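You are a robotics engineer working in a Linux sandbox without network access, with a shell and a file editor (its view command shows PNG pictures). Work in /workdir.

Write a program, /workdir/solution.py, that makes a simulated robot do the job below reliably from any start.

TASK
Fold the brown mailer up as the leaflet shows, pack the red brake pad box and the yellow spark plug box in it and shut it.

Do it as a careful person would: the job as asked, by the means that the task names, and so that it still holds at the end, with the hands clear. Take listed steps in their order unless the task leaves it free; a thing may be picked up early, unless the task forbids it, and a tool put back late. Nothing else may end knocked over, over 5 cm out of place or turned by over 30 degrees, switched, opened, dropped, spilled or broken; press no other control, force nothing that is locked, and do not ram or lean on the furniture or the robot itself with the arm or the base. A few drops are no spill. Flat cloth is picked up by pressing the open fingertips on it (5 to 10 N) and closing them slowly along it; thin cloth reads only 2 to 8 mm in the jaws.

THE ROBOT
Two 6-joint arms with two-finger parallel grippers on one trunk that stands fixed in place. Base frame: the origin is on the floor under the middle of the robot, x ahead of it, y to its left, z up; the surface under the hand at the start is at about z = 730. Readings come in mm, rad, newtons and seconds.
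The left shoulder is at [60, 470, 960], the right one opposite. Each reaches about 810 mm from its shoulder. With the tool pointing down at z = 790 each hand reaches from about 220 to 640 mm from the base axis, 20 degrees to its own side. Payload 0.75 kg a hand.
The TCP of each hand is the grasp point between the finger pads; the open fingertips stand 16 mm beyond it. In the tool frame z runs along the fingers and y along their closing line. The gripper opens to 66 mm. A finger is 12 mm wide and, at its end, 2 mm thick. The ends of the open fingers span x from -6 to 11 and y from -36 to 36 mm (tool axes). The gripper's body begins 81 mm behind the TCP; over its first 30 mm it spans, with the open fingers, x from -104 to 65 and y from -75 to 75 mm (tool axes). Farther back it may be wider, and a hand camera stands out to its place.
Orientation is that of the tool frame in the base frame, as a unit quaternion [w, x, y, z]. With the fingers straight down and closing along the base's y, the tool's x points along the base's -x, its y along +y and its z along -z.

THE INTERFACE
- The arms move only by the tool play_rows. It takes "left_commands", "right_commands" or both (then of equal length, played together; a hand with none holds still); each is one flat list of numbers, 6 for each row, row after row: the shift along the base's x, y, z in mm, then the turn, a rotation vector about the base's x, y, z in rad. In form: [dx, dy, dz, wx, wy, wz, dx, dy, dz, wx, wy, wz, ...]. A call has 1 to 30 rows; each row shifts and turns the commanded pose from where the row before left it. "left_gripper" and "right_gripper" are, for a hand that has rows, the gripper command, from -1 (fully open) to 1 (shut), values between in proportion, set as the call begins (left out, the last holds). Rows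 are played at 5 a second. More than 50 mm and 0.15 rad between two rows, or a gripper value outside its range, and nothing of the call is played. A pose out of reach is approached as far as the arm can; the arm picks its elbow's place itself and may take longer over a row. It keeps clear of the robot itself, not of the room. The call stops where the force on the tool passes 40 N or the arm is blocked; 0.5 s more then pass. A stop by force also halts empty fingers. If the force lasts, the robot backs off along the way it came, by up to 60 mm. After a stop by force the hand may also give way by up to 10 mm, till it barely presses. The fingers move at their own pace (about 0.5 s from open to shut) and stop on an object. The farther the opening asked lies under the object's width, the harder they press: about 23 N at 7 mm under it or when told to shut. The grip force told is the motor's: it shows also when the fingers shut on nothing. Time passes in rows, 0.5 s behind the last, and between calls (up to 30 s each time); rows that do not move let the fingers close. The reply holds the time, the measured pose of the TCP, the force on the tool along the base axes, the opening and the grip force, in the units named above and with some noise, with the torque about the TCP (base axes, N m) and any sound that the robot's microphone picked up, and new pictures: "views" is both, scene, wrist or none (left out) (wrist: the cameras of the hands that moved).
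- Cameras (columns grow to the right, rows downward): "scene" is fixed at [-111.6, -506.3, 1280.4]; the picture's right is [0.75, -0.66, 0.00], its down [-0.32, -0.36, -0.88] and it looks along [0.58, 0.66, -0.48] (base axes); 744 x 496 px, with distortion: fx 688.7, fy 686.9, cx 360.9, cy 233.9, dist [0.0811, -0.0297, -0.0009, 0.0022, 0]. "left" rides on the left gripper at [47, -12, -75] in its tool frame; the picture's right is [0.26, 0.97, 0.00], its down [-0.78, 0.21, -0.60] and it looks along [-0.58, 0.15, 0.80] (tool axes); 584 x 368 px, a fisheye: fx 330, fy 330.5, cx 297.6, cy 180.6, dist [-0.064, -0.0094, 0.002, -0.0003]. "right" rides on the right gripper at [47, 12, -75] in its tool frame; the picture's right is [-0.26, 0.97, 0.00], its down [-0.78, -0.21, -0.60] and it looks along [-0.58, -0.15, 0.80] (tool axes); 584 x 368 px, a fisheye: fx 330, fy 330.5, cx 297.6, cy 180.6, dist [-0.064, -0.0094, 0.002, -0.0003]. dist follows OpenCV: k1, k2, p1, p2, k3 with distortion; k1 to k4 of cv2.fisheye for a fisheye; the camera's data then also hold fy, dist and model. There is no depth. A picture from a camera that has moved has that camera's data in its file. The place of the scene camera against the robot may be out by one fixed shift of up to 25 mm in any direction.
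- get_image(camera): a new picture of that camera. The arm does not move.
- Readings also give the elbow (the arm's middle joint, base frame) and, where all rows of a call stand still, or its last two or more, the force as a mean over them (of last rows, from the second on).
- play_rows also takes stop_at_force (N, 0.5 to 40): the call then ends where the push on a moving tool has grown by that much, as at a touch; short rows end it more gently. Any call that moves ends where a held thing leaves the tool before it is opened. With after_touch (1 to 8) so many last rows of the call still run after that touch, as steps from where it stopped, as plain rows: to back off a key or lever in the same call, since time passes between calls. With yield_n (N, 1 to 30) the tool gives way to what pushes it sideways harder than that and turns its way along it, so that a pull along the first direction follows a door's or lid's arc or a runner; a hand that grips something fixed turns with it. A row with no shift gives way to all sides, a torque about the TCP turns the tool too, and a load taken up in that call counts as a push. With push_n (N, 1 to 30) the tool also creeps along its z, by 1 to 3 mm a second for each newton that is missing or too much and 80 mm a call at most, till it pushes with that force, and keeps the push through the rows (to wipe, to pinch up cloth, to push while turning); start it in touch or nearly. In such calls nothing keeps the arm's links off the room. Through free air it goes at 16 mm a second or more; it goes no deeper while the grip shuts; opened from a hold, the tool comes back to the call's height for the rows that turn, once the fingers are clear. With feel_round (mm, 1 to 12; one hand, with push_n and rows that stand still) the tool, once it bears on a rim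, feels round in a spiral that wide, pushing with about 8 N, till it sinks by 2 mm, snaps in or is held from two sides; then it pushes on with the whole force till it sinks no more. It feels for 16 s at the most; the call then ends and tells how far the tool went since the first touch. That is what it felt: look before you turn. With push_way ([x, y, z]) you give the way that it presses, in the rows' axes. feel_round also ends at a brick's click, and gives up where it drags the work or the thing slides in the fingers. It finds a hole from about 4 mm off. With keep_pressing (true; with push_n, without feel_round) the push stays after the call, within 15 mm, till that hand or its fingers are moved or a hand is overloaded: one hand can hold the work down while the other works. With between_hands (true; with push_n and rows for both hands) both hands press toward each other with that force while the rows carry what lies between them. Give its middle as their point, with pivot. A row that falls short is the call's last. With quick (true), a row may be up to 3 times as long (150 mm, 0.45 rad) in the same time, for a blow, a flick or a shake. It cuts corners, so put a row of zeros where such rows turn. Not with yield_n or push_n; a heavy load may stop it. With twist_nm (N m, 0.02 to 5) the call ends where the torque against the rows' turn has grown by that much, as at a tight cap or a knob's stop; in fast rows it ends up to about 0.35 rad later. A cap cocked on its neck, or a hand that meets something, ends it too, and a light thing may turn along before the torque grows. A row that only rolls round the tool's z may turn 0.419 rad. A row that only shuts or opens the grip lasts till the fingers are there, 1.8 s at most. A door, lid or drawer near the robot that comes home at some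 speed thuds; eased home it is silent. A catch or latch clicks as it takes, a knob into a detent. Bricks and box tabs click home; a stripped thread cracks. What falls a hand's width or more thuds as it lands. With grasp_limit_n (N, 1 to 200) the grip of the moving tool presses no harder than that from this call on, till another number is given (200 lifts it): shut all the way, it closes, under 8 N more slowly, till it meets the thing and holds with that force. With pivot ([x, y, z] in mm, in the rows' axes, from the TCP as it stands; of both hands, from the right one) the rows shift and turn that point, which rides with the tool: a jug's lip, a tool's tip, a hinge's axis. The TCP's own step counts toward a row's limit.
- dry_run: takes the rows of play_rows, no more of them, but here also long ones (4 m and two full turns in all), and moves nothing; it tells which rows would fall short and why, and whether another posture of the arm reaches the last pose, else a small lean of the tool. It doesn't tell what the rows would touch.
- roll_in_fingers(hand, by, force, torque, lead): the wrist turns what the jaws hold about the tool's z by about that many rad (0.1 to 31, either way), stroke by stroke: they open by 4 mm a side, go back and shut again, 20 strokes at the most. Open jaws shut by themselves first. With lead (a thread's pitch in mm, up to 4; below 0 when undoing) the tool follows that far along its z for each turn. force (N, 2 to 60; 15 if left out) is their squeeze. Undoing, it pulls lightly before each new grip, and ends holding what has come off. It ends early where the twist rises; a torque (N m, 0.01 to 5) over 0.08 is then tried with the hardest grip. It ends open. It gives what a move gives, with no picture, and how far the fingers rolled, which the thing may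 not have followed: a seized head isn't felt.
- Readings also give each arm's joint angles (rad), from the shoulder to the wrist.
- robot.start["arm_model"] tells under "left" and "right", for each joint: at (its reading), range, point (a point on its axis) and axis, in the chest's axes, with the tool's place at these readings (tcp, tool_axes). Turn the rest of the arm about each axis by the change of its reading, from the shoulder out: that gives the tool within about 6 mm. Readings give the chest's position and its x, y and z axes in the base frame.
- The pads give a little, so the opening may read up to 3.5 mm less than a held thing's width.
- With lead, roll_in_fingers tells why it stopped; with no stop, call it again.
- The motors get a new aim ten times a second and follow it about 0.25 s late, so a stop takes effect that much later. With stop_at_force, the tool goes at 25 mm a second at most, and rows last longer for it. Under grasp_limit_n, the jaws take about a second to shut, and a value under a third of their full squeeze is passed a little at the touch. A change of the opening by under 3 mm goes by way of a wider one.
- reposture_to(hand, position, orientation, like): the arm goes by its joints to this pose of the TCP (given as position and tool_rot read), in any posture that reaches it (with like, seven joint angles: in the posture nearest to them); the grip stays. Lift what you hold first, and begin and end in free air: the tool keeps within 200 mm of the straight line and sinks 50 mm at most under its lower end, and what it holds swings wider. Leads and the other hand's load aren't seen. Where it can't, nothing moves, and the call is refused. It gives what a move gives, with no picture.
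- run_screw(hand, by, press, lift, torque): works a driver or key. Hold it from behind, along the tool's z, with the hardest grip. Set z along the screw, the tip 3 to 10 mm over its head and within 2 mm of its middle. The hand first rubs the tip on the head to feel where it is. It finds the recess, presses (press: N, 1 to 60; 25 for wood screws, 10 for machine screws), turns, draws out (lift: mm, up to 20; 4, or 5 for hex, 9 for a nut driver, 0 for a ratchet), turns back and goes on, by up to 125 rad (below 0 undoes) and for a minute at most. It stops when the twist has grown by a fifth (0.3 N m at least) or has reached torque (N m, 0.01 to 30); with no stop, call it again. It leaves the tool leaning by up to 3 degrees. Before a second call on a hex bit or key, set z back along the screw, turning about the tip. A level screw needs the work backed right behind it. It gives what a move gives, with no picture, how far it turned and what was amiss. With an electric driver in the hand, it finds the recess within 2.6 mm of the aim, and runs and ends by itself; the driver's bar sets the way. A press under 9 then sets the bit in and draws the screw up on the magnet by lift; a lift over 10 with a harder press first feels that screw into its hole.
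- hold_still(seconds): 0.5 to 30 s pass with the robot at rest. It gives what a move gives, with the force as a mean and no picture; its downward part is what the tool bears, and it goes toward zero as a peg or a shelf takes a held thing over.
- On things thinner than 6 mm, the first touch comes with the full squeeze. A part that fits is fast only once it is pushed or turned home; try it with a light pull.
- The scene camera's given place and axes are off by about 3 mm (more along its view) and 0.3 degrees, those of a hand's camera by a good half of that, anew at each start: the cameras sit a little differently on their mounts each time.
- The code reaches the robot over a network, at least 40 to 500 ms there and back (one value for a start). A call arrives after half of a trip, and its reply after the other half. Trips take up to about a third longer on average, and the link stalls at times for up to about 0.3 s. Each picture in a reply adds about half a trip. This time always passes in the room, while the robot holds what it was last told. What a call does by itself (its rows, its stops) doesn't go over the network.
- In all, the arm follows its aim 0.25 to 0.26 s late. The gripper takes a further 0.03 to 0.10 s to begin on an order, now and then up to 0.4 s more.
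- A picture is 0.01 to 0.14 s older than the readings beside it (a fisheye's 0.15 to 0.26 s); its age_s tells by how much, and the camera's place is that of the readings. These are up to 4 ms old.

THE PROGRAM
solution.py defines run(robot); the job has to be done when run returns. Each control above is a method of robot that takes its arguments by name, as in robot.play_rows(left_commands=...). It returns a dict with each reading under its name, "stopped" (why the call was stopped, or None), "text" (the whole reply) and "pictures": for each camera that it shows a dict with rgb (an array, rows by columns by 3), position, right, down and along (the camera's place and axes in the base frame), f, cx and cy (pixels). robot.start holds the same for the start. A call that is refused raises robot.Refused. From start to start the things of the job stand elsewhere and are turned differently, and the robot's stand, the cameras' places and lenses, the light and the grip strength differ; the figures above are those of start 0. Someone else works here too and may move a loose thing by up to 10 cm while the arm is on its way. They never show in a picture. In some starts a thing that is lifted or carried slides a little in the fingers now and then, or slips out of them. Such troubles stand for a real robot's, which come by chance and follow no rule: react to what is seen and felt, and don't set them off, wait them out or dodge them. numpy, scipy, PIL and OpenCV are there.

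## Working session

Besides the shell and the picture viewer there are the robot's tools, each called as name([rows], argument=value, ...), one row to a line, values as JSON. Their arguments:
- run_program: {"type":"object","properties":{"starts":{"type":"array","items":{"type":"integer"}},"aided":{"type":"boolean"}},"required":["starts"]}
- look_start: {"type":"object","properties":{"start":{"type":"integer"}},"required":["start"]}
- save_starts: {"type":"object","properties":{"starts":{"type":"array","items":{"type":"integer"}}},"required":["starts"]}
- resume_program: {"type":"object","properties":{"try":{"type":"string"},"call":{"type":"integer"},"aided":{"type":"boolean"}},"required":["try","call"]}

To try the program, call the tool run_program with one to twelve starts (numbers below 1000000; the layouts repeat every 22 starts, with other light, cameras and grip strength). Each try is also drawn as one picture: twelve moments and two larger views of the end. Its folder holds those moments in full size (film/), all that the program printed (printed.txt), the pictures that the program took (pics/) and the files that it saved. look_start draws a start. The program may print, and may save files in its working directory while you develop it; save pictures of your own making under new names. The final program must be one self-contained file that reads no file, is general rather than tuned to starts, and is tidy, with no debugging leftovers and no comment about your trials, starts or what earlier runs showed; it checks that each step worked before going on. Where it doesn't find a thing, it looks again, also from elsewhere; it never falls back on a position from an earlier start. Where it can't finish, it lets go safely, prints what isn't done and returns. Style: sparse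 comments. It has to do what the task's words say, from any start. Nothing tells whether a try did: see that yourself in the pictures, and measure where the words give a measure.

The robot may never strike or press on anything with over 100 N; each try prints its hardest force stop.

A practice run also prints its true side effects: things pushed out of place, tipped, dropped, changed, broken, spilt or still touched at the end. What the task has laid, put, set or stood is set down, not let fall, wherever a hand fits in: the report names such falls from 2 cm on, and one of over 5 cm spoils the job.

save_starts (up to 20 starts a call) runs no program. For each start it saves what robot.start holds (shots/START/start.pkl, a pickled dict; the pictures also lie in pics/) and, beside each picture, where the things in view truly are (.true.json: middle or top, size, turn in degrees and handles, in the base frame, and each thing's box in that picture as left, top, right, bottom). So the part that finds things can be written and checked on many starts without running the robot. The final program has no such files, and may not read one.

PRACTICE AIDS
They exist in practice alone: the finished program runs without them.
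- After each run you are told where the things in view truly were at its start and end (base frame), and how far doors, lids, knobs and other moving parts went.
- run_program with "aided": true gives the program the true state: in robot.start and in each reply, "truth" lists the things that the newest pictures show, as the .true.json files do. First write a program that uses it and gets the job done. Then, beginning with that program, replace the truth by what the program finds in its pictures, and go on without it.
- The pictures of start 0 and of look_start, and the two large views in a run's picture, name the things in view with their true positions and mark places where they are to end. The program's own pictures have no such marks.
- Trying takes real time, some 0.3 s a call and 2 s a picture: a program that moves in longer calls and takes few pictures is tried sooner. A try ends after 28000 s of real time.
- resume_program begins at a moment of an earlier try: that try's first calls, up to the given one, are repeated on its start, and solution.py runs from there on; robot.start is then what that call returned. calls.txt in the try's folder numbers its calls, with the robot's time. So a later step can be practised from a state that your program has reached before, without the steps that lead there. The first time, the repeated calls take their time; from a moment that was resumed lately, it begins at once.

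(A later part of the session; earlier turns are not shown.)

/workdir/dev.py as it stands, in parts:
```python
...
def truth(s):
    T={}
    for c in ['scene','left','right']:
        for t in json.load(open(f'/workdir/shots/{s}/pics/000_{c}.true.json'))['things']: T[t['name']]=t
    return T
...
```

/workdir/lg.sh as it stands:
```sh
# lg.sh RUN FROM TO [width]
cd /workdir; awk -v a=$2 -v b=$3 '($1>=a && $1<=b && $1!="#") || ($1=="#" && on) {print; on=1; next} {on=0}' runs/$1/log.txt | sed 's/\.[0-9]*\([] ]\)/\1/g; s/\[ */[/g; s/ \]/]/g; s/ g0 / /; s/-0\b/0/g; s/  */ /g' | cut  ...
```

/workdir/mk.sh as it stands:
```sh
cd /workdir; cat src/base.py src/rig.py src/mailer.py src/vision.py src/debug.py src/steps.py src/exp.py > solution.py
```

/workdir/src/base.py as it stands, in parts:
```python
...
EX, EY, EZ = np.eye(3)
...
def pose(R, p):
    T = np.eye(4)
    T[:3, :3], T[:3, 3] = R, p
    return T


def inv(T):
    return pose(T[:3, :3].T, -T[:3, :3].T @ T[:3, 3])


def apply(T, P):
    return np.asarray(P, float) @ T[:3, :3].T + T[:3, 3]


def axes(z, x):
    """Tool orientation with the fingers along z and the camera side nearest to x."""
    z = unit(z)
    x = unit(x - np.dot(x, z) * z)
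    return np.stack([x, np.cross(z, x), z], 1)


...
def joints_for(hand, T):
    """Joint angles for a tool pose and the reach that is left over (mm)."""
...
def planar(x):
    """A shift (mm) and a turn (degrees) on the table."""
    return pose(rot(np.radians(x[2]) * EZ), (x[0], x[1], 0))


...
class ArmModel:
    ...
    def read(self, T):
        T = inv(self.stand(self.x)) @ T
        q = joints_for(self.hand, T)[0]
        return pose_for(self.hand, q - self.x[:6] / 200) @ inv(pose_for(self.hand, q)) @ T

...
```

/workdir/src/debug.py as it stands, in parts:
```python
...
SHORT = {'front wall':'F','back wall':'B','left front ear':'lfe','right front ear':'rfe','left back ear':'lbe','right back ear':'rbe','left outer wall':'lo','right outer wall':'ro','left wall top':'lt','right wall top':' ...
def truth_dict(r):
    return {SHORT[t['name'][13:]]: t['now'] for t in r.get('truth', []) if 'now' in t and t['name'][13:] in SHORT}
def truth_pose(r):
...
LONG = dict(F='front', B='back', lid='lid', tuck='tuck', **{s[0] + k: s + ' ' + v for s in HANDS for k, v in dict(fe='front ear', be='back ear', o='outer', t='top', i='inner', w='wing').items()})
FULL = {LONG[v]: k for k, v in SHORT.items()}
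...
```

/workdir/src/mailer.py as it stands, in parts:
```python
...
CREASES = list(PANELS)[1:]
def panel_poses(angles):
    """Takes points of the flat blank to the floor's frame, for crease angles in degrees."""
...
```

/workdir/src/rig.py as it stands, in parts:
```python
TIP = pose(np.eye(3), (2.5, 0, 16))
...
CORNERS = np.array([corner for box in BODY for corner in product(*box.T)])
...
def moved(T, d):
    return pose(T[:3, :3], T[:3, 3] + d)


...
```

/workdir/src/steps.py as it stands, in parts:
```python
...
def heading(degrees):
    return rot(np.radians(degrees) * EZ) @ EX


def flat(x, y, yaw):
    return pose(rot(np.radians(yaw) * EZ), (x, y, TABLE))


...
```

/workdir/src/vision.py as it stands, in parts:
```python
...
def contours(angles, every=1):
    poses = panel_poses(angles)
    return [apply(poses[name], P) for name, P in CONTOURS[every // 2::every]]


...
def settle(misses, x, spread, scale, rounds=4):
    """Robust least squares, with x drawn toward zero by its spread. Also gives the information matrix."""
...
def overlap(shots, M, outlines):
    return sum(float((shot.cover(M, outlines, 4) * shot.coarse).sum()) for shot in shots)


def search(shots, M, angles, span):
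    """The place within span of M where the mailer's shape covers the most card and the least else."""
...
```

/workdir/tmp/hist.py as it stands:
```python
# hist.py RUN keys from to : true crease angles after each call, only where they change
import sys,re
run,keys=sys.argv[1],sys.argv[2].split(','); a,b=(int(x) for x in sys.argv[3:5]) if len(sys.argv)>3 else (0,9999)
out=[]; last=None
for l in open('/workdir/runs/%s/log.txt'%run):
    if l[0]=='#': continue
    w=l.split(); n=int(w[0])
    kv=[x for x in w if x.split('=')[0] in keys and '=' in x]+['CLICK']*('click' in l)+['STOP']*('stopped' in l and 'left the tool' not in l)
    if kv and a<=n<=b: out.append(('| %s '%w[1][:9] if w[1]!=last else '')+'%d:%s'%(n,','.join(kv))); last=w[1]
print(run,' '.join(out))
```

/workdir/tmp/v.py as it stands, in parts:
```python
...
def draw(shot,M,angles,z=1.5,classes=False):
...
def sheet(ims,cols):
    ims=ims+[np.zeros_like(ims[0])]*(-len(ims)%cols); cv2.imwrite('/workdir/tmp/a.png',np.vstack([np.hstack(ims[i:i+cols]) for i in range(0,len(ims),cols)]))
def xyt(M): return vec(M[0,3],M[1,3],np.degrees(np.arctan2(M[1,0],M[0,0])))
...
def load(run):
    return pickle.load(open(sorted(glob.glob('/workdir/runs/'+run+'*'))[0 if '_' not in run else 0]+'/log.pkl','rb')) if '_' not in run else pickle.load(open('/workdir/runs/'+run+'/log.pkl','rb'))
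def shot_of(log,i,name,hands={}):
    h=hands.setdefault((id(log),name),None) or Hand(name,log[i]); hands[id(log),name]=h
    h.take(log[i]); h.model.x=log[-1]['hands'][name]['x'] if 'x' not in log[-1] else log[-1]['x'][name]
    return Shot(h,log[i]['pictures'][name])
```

```bash
cd /workdir && sh lg.sh 056_start10 130 139 200; sh lg.sh 056_start1 110 119 ; sh lg.sh 056_start13 118 136;  for s in 6 13; do python3 tmp/hist.py 056_start$s F,lo,lt,li 140 185; done; python3 tmp/hist.py 056_start1 lfe,lbe,B 60 110
```

```text
130 hold_back l [51 70 70] d[1 1 1] F[7 0 -7] o2 g33 M388,147,732 -2 t0 B=90 lid=2
131 raise_flap l [51 82 78] d[1 0 0] F[-6 0 6] o2 g33 M387,149,758 -2 t13 lo=9
132 raise_flap r [4 -239 48] d[-1 3 4] F[-4 -5 4] o0 g23 M388,149,758 -2 t13
133 raise_flap r [1 -207 34] d[-3 -1 -1] F[-5 -6 4] o0 g23 
134 both l [53 70 70] d[2 2 0] F[7 0 -6] o2 g33 | r [4 -190 48] d[1 -3 -1] F[-6 -6 3] o0 g23 M386,148,732 -2 t1 B=87 lid=4 lo=1 rbe=74 ri=10 ro=22 rt=11
135 bear l [53 70 69] d[14 -3 19] F[2 -3 22] o2 g32 M385,148,732 -2 t0 B=88 lid=5 ri=12 ro=20 rt=14
136 raise_flap r [12 -101 104] d[2 -2 1] F[-7 -9 3] o0 g23 M382,150,732 -4 t0 B=90 lid=4 rbe=73 ro=6 rt=23
137 bear l [51 71 75] d[2 0 5] F[-5 0 -1] o2 g33 M389,148,736 -3 t3 B=88 lid=2 ri=-1
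138 both l [51 71 70] d[0 1 0] F[-6 4 5] o2 g33 | r [9 -100 102] d[3 -2 -1] F[8 7 -5] o0 g22 M383,30,734 -1 t2 B=90
139 bear l [49 70 69] d[11 -8 23] F[7 -6 15] o2 g33 M381,32,732 -2 t0 B=91 ri=0
110 fold_ear r [-87 -160 53] d[-1 1 2] F[-4 -5 6] o0 g26 M383,145,732 0 t0
111 fold_ear r [-79 -128 29] d[1 1 0] F[-5 -6 4] o0 g26 
112 fold_ear r [-24 -77 29] d[6 -3 1] F[-4 -8 5] o0 g26 rfe=125
113 fold_ear l [-54 41 38] d[6 -8 12] F[-1 0 20] o2 g33 | r [-24 -76 29] d[6 -2 0] F[-2 -4 3] o0 g26 M382,145,732 0 t0 rfe=126
114 fold_ear r [-32 -171 67] d[-2 -2 -2] F[6 7 -8] o0 g26 rfe=74
115 fold_ear r [78 -161 54] d[2 2 5] F[-9 -6 5] o0 g26 
116 fold_ear r [72 -131 26] d[-1 0 1] F[-8 -7 5] o0 g25 
117 fold_ear r [21 -74 31] d[-2 2 0] F[-6 -8 5] o0 g25 M383,146,731 1 t0 B=70 rbe=114
118 fold_ear l [-54 41 38] d[7 -7 12] F[-1 -1 19] o2 g33 | r [22 -74 31] d[0 2 0] F[-4 -5 5] o0 g27 M384,146,731 1 t0 rbe=115
119 fold_ear r [10 -172 66] d[4 -1 -6] F[6 6 -7] o0 g26 M383,146,732 1 t0 rbe=67 rfe=72
118 roll_in r [10 -112 87] d[1 0 0] F[7 8 -4] o56 B=91 lid=2 ri=9 rt=11 rw=-1
119 roll_in r [13 -83 55] d[6 0 6] F[-3 -6 7] o56 M377,34,731 -2 t0 lid=3 ri=23 rt=63
120 roll_in r [12 -76 49] d[5 1 6] F[-5 -9 5] o44 rfe=91 ri=30 rt=74
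121 roll_in r [14 -77 45] d[11 -1 11] F[-5 -10 8] o38 g1 M378,34,731 -1 t0 lid=2 rfe=90 ri=34 ro=89 rt=82 rw=-7
122 roll_in r [9 -78 31] d[0 0 0] F[2 4 1] o32 g2 stopped in row 4 (right hand): the held thing left the tool; the commanded M379,34,731 -1 t0 rfe=91 ri=56 rt=8
123 roll_in r [8 -78 29] d[6 -1 5] F[1 1 7] o32 g2 ri=57 rt=86 rw=-4
124 roll_in r [5 -81 19] d[3 0 3] F[-6 -10 4] o26 g2 M379,35,731 -1 t0 lid=3 ri=70 rt=87 rw=-1
125 roll_in r [5 -83 14] d[3 -1 3] F[1 4 4] o26 M379,35,732 -1 t0 rfe=89 ri=74
126 roll_in r [5 -89 15] d[0 0 0] F[2 3 0] o8 g26 stopped in row 4 (right hand): the held thing left the tool; the commanded M378,35,732 -2 t0 ri=108 ro=90 rt=7
127 roll_in r [5 -89 15] d[0 2 0] F[-4 -5 0] o8 g27 M377,35,732 -2 t1
128 roll_in r [5 -89 15] d[0 2 0] F[-1 1 1] o9 g9 
129 roll_in r [0 -89 0] d[13 14 23] F[3 4 24] o9 g8 heard:click M377,35,731 -2 t0 ri=100 rt=80
130 roll_in r [3 -89 4] d[4 0 5] F[-2 -3 2] o26 M377,35,732 -2 t0
131 roll_in r [-14 -91 63] d[-2 -1 -4] F[5 10 -5] o26 
132 seat r [-51 -87 125] d[1 -1 -1] F[8 9 -4] o0 g21 
133 seat r [9 -82 82] d[4 -3 1] F[-4 -5 4] o0 g21 
134 seat r [2 -77 58] d[6 17 26] F[8 11 14] o0 g21 M376,35,731 -2 t0 ri=94 rt=85
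135 seat r [3 -78 88] d[-3 0 -1] F[6 5 -6] o0 g21 M376,35,732 -2 t0 ri=93 rt=86
136 bear l [48 72 71] d[2 -1 8] F[-6 2 3] o2 g27 M378,33,735 -2 t2 lid=1
056_start6 | both 148:li=10,lo=24,lt=11 | raise_fla 150:li=7,lo=83,lt=8 | bear 151:li=6,lo=85,lt=6 | both 152:lt=5 | bear 153:li=4 | roll_in 155:li=6,lo=90,lt=6 156:li=9,lt=11 157:li=12,lt=75 158:li=15,lt=89 159:li=32,lt=90 160:F=84,li=48 161:li=59,lo=88,lt=91 162:li=64,lt=93 163:li=70,lt=91 164:li=110,lo=90,lt=70 166:li=100,lt=81,CLICK 167:li=98 | seat 171:li=87,lt=92
056_start13 | both 149:li=11,lo=22,lt=12 | raise_fla 151:li=6,lo=83,lt=7 | bear 152:lo=84,lt=6 | both 153:li=5 | bear 154:lt=5 | roll_in 155:lo=86 156:li=6,lo=90,lt=7 157:li=9,lt=11 158:li=10,lt=82 159:li=16,lo=89,lt=90 160:li=34,lo=90 161:li=49,lo=89,lt=92 162:li=60 163:li=61 164:li=65,lt=94 165:li=77,lt=87 166:li=75,lt=88 167:li=109,lt=71 169:li=100,lt=80,CLICK 170:li=99 | seat 174:li=86,lt=93
056_start1 | lift_wall 62:lbe=12 63:B=30 64:B=139,lbe=-14 65:B=141,lbe=-15 66:B=90,lbe=4 67:B=83,lbe=-0 73:B=81,lfe=13 75:B=80,lfe=-15 77:B=78,lfe=2 78:lfe=-2 | hold 85:B=77 | fold_ear 90:lfe=128 91:lfe=130 92:lfe=76 95:lbe=122 96:lbe=124 97:lbe=73 | let_go 99:B=76
```

```bash
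cd /workdir && cat > tmp/t.py <<'EOF'
exec(open('/workdir/tmp/v.py').read())
for run,a,b in (('056_start2',108,132),('056_start13',108,130)):
    log=load(run)
    for i in range(a,b):
        d=truth_dict(log[i]); print(i,log[i]['where'][:5],' '.join('%s=%s'%(k,d.get(k,'-')) for k in 'F B rfe rbe ro rt ri'.split()))
EOF
python3 tmp/t.py
```

```text
108 raise F=- B=90.3 rfe=- rbe=- ro=0.2 rt=0.2 ri=0.1
109 raise F=- B=90.3 rfe=- rbe=72.1 ro=0.2 rt=0.2 ri=0.1
110 both F=- B=86.7 rfe=75.3 rbe=73.5 ro=22.6 rt=10.8 ri=9.6
111 bear F=- B=87.7 rfe=75.3 rbe=74.0 ro=20.3 rt=12.9 ri=11.5
112 raise F=- B=88.7 rfe=83.0 rbe=87.1 ro=67.4 rt=36.1 ri=7.8
113 bear F=- B=87.6 rfe=82.8 rbe=86.6 ro=66.7 rt=37.6 ri=7.8
114 both F=- B=89.0 rfe=84.1 rbe=87.7 ro=71.3 rt=30.5 ri=5.5
115 bear F=- B=92.3 rfe=84.1 rbe=88.7 ro=71.0 rt=29.7 ri=5.2
116 roll_ F=- B=91.9 rfe=84.6 rbe=88.7 ro=72.9 rt=31.9 ri=5.2
117 roll_ F=- B=91.7 rfe=86.6 rbe=89.0 ro=79.8 rt=31.6 ri=5.3
118 roll_ F=- B=91.5 rfe=87.8 rbe=89.1 ro=84.0 rt=31.2 ri=5.6
119 roll_ F=- B=91.2 rfe=90.9 rbe=89.5 ro=90.0 rt=56.7 ri=33.3
120 roll_ F=- B=91.3 rfe=92.1 rbe=89.4 ro=89.3 rt=71.9 ri=33.8
121 roll_ F=- B=91.1 rfe=93.0 rbe=89.5 ro=89.7 rt=71.9 ri=51.6
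122 roll_ F=- B=90.9 rfe=92.9 rbe=89.5 ro=89.6 rt=74.4 ri=68.5
123 roll_ F=- B=91.2 rfe=90.6 rbe=89.4 ro=88.8 rt=74.8 ri=72.1
124 roll_ F=- B=91.4 rfe=89.9 rbe=89.4 ro=88.5 rt=75.0 ri=72.5
125 roll_ F=- B=91.4 rfe=89.9 rbe=89.4 ro=88.9 rt=72.1 ri=85.5
126 roll_ F=- B=91.1 rfe=89.2 rbe=89.4 ro=88.9 rt=70.1 ri=93.8
127 roll_ F=- B=91.4 rfe=89.2 rbe=89.4 ro=89.0 rt=70.4 ri=96.5
128 roll_ F=- B=91.3 rfe=89.5 rbe=89.5 ro=90.0 rt=68.7 ri=111.3
129 roll_ F=- B=91.3 rfe=89.5 rbe=89.5 ro=90.0 rt=68.5 ri=111.5
130 roll_ F=81.3 B=91.3 rfe=89.5 rbe=89.5 ro=90.0 rt=70.0 ri=110.1
131 roll_ F=- B=91.4 rfe=89.4 rbe=89.5 ro=89.6 rt=67.9 ri=103.5
108 raise F=- B=90.1 rfe=- rbe=- ro=0.2 rt=-0.1 ri=-0.1
109 raise F=- B=90.1 rfe=- rbe=73.3 ro=0.2 rt=-0.1 ri=-0.1
110 both F=- B=86.9 rfe=77.4 rbe=74.9 ro=24.1 rt=10.6 ri=9.4
111 bear F=- B=87.5 rfe=77.4 rbe=75.6 ro=23.5 rt=11.4 ri=10.1
112 raise F=- B=87.9 rfe=87.3 rbe=88.5 ro=81.8 rt=8.4 ri=6.8
113 bear F=- B=87.8 rfe=87.5 rbe=88.6 ro=82.6 rt=6.2 ri=4.8
114 both F=- B=89.7 rfe=87.8 rbe=88.9 ro=83.5 rt=5.1 ri=3.9
115 bear F=- B=92.3 rfe=87.9 rbe=89.2 ro=84.0 rt=5.0 ri=3.7
116 roll_ F=- B=92.2 rfe=88.2 rbe=89.3 ro=85.2 rt=4.9 ri=3.6
117 roll_ F=- B=91.4 rfe=90.0 rbe=89.9 ro=90.4 rt=6.8 ri=4.6
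118 roll_ F=- B=91.2 rfe=90.0 rbe=90.0 ro=90.4 rt=11.2 ri=8.7
119 roll_ F=- B=91.2 rfe=89.9 rbe=89.8 ro=90.3 rt=62.8 ri=23.4
120 roll_ F=- B=91.3 rfe=90.9 rbe=89.5 ro=89.6 rt=73.8 ri=29.5
121 roll_ F=- B=91.3 rfe=89.6 rbe=89.4 ro=88.6 rt=81.5 ri=34.3
122 roll_ F=- B=90.9 rfe=90.9 rbe=89.4 ro=89.0 rt=84.5 ri=56.1
123 roll_ F=- B=91.3 rfe=90.6 rbe=89.4 ro=88.9 rt=85.7 ri=57.1
124 roll_ F=- B=91.3 rfe=90.3 rbe=89.4 ro=89.0 rt=87.0 ri=69.9
125 roll_ F=- B=91.3 rfe=89.3 rbe=89.4 ro=89.0 rt=87.8 ri=74.1
126 roll_ F=- B=91.3 rfe=89.5 rbe=89.5 ro=89.9 rt=71.8 ri=108.4
127 roll_ F=- B=91.3 rfe=89.5 rbe=89.5 ro=89.9 rt=71.6 ri=108.6
128 roll_ F=- B=91.3 rfe=89.5 rbe=89.5 ro=89.9 rt=71.6 ri=108.5
129 roll_ F=83.1 B=91.3 rfe=89.4 rbe=89.5 ro=89.7 rt=80.5 ri=99.9
```

```bash
cd /workdir
cat >> src/vision.py <<'EOF'


def track(shots, M, expected, span):
    """The mailer's place and crease angles that fit the pictures, and the share of its outline that they explain."""
    M, angles = search(shots, M, expected, span), dict(expected)
    for name in CREASES:
        def score(a):
            return overlap(shots, M, contours({**angles, name: a}, 3)) - 0.8 * abs(a - expected[name])
        angles[name] = max([angles[name], *range(0, 101, 10)], key=score)
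    M = search(shots, M, angles, 0)
    state = lambda x: (M @ planar(x), {name: angles[name] + d for name, d in zip(CREASES, x[3:])})
    x = np.zeros(3 + len(CREASES))
    for reach in (14, 9, 6, 4, 3):
        edges = [shot.edges(*state(x), reach) for shot in shots]
        misses = lambda x: np.concatenate([shot.misses(e, *state(x)) for shot, e in zip(shots, edges)])
        x, _ = settle(misses, x, np.r_[20, 20, 10, [1.5] * len(CREASES)], max(0.8, reach / 5), 3)
    return (*state(x), (abs(misses(x)) < 2).sum() / (20 + sum(len(e.seen) for e in edges)))
EOF
sh mk.sh; cat >> tmp/v.py <<'EOF'
def looks(run):
    log=load(run); out=[]; A=dict.fromkeys(CREASES,0); M=None
    for i,r in enumerate(log):
        if r is None: continue
        A.update({LONG[k]:v for k,v in truth_dict(r).items()}); Mt=truth_pose(r); M=M if Mt is None else Mt
        if r.get('where')=='photograph' and r['pictures']:
            if out and out[-1]['i']>=i-2 and list(r['pictures'])[0] not in out[-1]['pics']: out[-1]['pics'][list(r['pictures'])[0]]=i; out[-1].update(i=i,A=dict(A),M=log[-1]['G']@M)
            else: out.append(dict(i=i,pics={list(r['pictures'])[0]:i},job=r['job'],A=dict(A),M=log[-1]['G']@M,after=[x['where'] for x in log[:i] if x and x.get('where') not in (None,'photograph','let_go','bear','unpress','park')][-1]))
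    return log,out
def sh(n): return SHORT[FULL[n]]
EOF
cat > tmp/trk.py <<'EOF'
exec(open('/workdir/tmp/v.py').read())
ims=[]
for run in sys.argv[1].split(','):
    log,L=looks(run)
    for l in L:
        if len(sys.argv)>2 and str(l['i']) not in sys.argv[2].split(','): continue
        shots=[shot_of(log,i,n) for n,i in sorted(l['pics'].items())]; t=time.time()
        M,A,q=track(shots,l['job']['M'],l['job']['angles'],30); d=xyt(inv(l['M'])@M)
        print(run[4:],l['i'],l['after'][:9],'q%.2f'%q,d,' '.join('%s:%d/%d'%(sh(n),round(A[n]),round(l['A'][n])) for n in CREASES if abs(A[n]-l['A'][n])>(3 if n in('front','back','lid','tuck') else 6)))
        if len(sys.argv)>2: ims+=[draw(s,M,A,1.2) for s in shots]
if ims: sheet(ims,2)
EOF
python3 tmp/trk.py 056_start6 & python3 tmp/trk.py 056_start1 > tmp/o2.txt; wait; cat tmp/o2.txt
```

```text
start6 26 survey q0.78 [-0.5  0.4  0.1] lfe:70/0
start6 34 drag q0.89 [-0.4  0.5 -0.1] 
start6 46 lift_wall q0.85 [-0.6 -0.5 -0.3] 
start6 57 lift_wall q0.87 [-0.8  0.2  0. ] 
start6 79 fold_ear q0.89 [-0.   0.1 -0. ] 
start6 101 fold_ear q0.88 [-0.4 -0.2  0. ] 
start6 140 seat q0.93 [-0.5 -0.3  0. ] rfe:77/90 rbe:75/90 rt:90/84
start6 178 seat q0.91 [1.  0.1 0. ] lfe:77/89 lbe:73/89
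start6 194 pack q0.90 [-0.8  0.3  0.4] 
start6 209 pack q0.89 [-0.9 -0.2  0.2] 
start6 243 fold_wing q0.92 [-1.   0.1 -0. ] 
start6 268 fold_wing q0.92 [-1.1  0.3  0.3] 
start6 292 crease_li q0.92 [-1.6  0.5  0.1] 
start6 307 shut q0.94 [-1.   0.3  0. ] tuck:104/88
start6 319 square_up q0.95 [-1.7 -0.2 -0. ] 
start1 26 survey q0.92 [ 0.4 -0.6 -0.1] 
start1 34 drag q0.91 [-0.6 -0.2 -0.1] 
start1 42 drag q0.88 [-0.2 -0.8 -0.1] 
start1 50 drag q0.91 [-1.3 -0.3 -0. ] 
start1 58 drag q0.90 [-0.6 -0.2 -0.1] 
start1 70 lift_wall q0.89 [-0.4 -0.3 -0.1] 
start1 81 lift_wall q0.88 [-0.2 -0.1  0.1] 
start1 103 fold_ear q0.93 [-0.4 -0.1 -0. ] lbe:80/73
start1 125 fold_ear q0.93 [-0.9 -0.7  0. ] rfe:80/72 rbe:79/67
start1 163 seat q0.84 [ 0.4 -1.   0.6] ro:-1/10 rt:-4/41 ri:66/1
```

```bash
cd /workdir && for s in 1 10 17 6; do grep -E "^[0-9]+ (drag|unpress|lift_wall|press)" runs/056_start$s/log.txt | grep -o "^[0-9]* [a-z_]*\|M[0-9,]* -\?[0-9]* " | tr '\n' ' ' | sed -E 's/[0-9]+ [a-z_]+ ([0-9]+ [a-z_]+ )*([0-9]+ [a-z_]+ M)/\2/g' | cut -c1-700; echo; done; sh lg.sh 056_start1 27 33; python3 tmp/trk.py 056_start13 209,243,323
```

```text
30 drag M336,169,732 28  37 press M336,169,731 28  38 drag M337,192,732 25  45 press M337,192,731 25  46 drag M346,187,731 24  47 unpress M347,190,732 23  53 press M347,190,731 23  54 drag M345,179,731 22  55 unpress M347,181,731 22  62 lift_wall M346,180,732 21  63 lift_wall M387,191,734 0  64 lift_wall M392,192,732 0  65 lift_wall M390,191,733 -1  66 lift_wall M391,192,737 0  67 lift_wall M392,192,731 0  73 lift_wall M395,192,732 0  74 lift_wall M397,193,735 -1  75 lift_wall M400,191,734 0  76 lift_wall M403,190,735 2  77 lift_wall M393,190,739 -1  78 lift_wall M394,189,731 -1  79 lift_wall 

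30 drag M330,200,731 -17  31 unpress M330,200,732 -17  37 press M330,200,731 -17  38 drag M324,202,732 -14  39 unpress M325,202,731 -14  45 press M324,203,731 -14  46 drag M318,202,732 -12  53 press M318,202,731 -12  54 drag M319,199,731 -10  55 unpress M318,198,732 -10  62 lift_wall M319,198,732 -10  63 lift_wall M401,193,733 0  64 lift_wall M398,193,732 -1  65 lift_wall M395,193,734 -2  66 lift_wall M400,191,739 1  67 lift_wall M400,190,732 1  73 lift_wall M400,191,732 1  74 lift_wall M399,193,735 -1  75 lift_wall M405,193,734 0  76 lift_wall M407,193,735 1  77 lift_wall M400,193,740 0  78 lift_wall M400,192,731 0  79 lift_wall 

30 drag M329,165,732 14  37 press M329,165,731 14  38 drag M327,192,732 13  45 press M327,192,731 13  46 drag M328,181,731 12  47 unpress M329,184,732 12  53 press M329,184,731 12  54 drag M318,189,732 11  62 lift_wall M318,188,732 11  63 lift_wall M386,191,733 1  64 lift_wall M388,192,732 0  65 lift_wall M386,192,733 -1  66 lift_wall M387,192,739 0  67 lift_wall M387,192,731 0  73 lift_wall M387,194,732 0  74 lift_wall M391,195,735 0  75 lift_wall M393,193,734 1  76 lift_wall M397,193,734 3  77 lift_wall M392,195,740 2  78 lift_wall M393,195,731 3  79 lift_wall 

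30 drag M322,131,731 7  38 lift_wall M323,132,732 6  39 lift_wall M394,144,734 0  40 lift_wall M390,146,734 0  41 lift_wall M388,145,735 -1  42 lift_wall M400,143,739 3  43 lift_wall M401,144,731 3  49 lift_wall M401,142,732 3  50 lift_wall M398,144,735 -1  51 lift_wall M400,142,734 0  52 lift_wall M403,141,735 1  53 lift_wall M395,143,738 0  54 lift_wall M395,143,731 0  55 lift_wall 309 press 310 press 311 press 316 unpress 317 unpress 

27 press l [34 39 30] d[0 -1 3] F[0 -2 2] o60 
28 press l [35 40 9] d[0 0 -1] F[0 -1 3] o60 
29 press l [34 41 1] d[1 -5 8] F[1 -3 12] o60 
30 drag l [44 46 2] d[1 -4 5] F[0 0 1] o60 M336,169,732 28 t0
31 unpress l [44 48 11] d[-1 2 -2] F[-1 0 -8] o60 
32 unpress l [45 49 111] d[-1 2 -1] F[0 0 -5] o60 
33 photograph l [49 196 188] d[-2 0 -1] F[4 -2 0] o66 
start13 323 square_up q0.95 [-1.4 -0.1  0.1] 
```

```bash
cd /workdir && cat > tmp/t.py <<'EOF'
exec(open('/workdir/tmp/v.py').read())
for edge in (247,300):
  for yaw in (-24,-15,11,22,35):
    row=[]
    for x in (270,300,330,355):
      for skew in ((10,) if yaw<0 else (15+0.5*yaw,)):
        M=flat(x,0,yaw); M=moved(M,(edge+16-apply(M,(84,116,0))[1])*EY)
        grasp=pose(axes(-heading(90-skew),EX),(85,119,1.5)); T=moved(M@panel_poses({'left back ear':14})['left back ear']@grasp,-5*EZ)
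        r=[]
        for P in (T,moved(T,55*EY)):
            q,sp=joints_for('left',P@inv(TIP)); W=apply(P,CORNERS); r.append((np.degrees(q[1]),np.degrees(q[4]),np.maximum(W[:,0]-179,W[:,2]-838).min(),sp))
        r=np.array(r); row.append('x%d J2 %d J5 %d base %d sp %d'%(x,r[:,0].max(),r[:,1].max(),r[:,2].min(),r[:,3].min()))
    print(edge,yaw,' | '.join(row))
EOF
python3 tmp/t.py; python3 -c "
from dev import *
print([(s,int(truth(s)['brown mailer']['centre'][0]),int(truth(s)['brown mailer']['yaw']+90)) for s in range(22)])"
```

```text
247 -24 x270 J2 63 J5 96 base 172 sp 120 | x300 J2 66 J5 99 base 202 sp 92 | x330 J2 71 J5 103 base 232 sp 64 | x355 J2 75 J5 107 base 257 sp 40
247 -15 x270 J2 59 J5 89 base 136 sp 158 | x300 J2 62 J5 92 base 166 sp 130 | x330 J2 65 J5 95 base 196 sp 102 | x355 J2 68 J5 97 base 221 sp 79
247 11 x270 J2 55 J5 78 base 48 sp 248 | x300 J2 56 J5 80 base 78 sp 222 | x330 J2 57 J5 82 base 108 sp 195 | x355 J2 58 J5 84 base 133 sp 173
247 22 x270 J2 55 J5 77 base 10 sp 284 | x300 J2 55 J5 78 base 40 sp 260 | x330 J2 56 J5 79 base 70 sp 234 | x355 J2 56 J5 80 base 95 sp 213
247 35 x270 J2 58 J5 78 base -36 sp 326 | x300 J2 56 J5 78 base -6 sp 303 | x330 J2 56 J5 78 base 23 sp 280 | x355 J2 56 J5 78 base 48 sp 259
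300 -24 x270 J2 64 J5 99 base 172 sp 115 | x300 J2 67 J5 103 base 202 sp 87 | x330 J2 71 J5 107 base 232 sp 59 | x355 J2 76 J5 111 base 257 sp 36
300 -15 x270 J2 60 J5 92 base 136 sp 150 | x300 J2 63 J5 95 base 166 sp 123 | x330 J2 66 J5 99 base 196 sp 95 | x355 J2 69 J5 101 base 221 sp 72
300 11 x270 J2 55 J5 81 base 48 sp 236 | x300 J2 56 J5 83 base 78 sp 210 | x330 J2 58 J5 85 base 108 sp 185 | x355 J2 59 J5 87 base 133 sp 163
300 22 x270 J2 55 J5 77 base 10 sp 270 | x300 J2 55 J5 79 base 40 sp 247 | x330 J2 56 J5 81 base 70 sp 222 | x355 J2 57 J5 83 base 95 sp 201
300 35 x270 J2 57 J5 75 base -36 sp 310 | x300 J2 56 J5 76 base -6 sp 288 | x330 J2 56 J5 78 base 23 sp 266 | x355 J2 56 J5 80 base 48 sp 246
[(0, 326, -1), (1, 354, 33), (2, 372, -3), (3, 323, 23), (4, 306, -8), (5, 373, -9), (6, 251, 11), (7, 352, -16), (8, 373, 23), (9, 350, -4), (10, 343, -21), (11, 355, -7), (12, 328, 3), (13, 335, 12), (14, 358, 5), (15, 378, 19), (16, 353, 12), (17, 315, 17), (18, 366, 15), (19, 292, -18), (20, 345, -19), (21, 309, 7)]
```

```bash
cd /workdir
grep -h " item " runs/056_start6/log.txt runs/056_start13/log.txt | cut -c1-8 | tr '\n' ' '; python3 - <<'EOF'
import cv2,numpy as np,re
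ims=[]
for r in ('056_start6','056_start13'):
    ids=[int(l.split()[0]) for l in open(f'/workdir/runs/{r}/log.txt') if ' item ' in l]
    import os
    ids=[i for i in ids if os.path.exists(f'/workdir/runs/{r}/c{i}_right.png')]
    ims+=[cv2.imread(f'/workdir/runs/{r}/c{i}_right.png') for i in (ids[0],ids[1],ids[2],ids[5])]
ims+=[cv2.imread('/workdir/runs/056_start6/'+f) for f in sorted(os.listdir('/workdir/runs/056_start6')) if re.match(r'c20[89]_',f)]
ims=[cv2.resize(i,None,fx=.8,fy=.8,interpolation=cv2.INTER_AREA) for i in ims]; ims+=[0*ims[0]]*(-len(ims)%3)
cv2.imwrite('/workdir/tmp/a.png',np.vstack([np.hstack(ims[i:i+3]) for i in range(0,len(ims),3)]))
EOF
```

```text
180 item 181 item 182 item 196 item 197 item 198 item 183 item 184 item 185 item 199 item 200 item 201 item 
```

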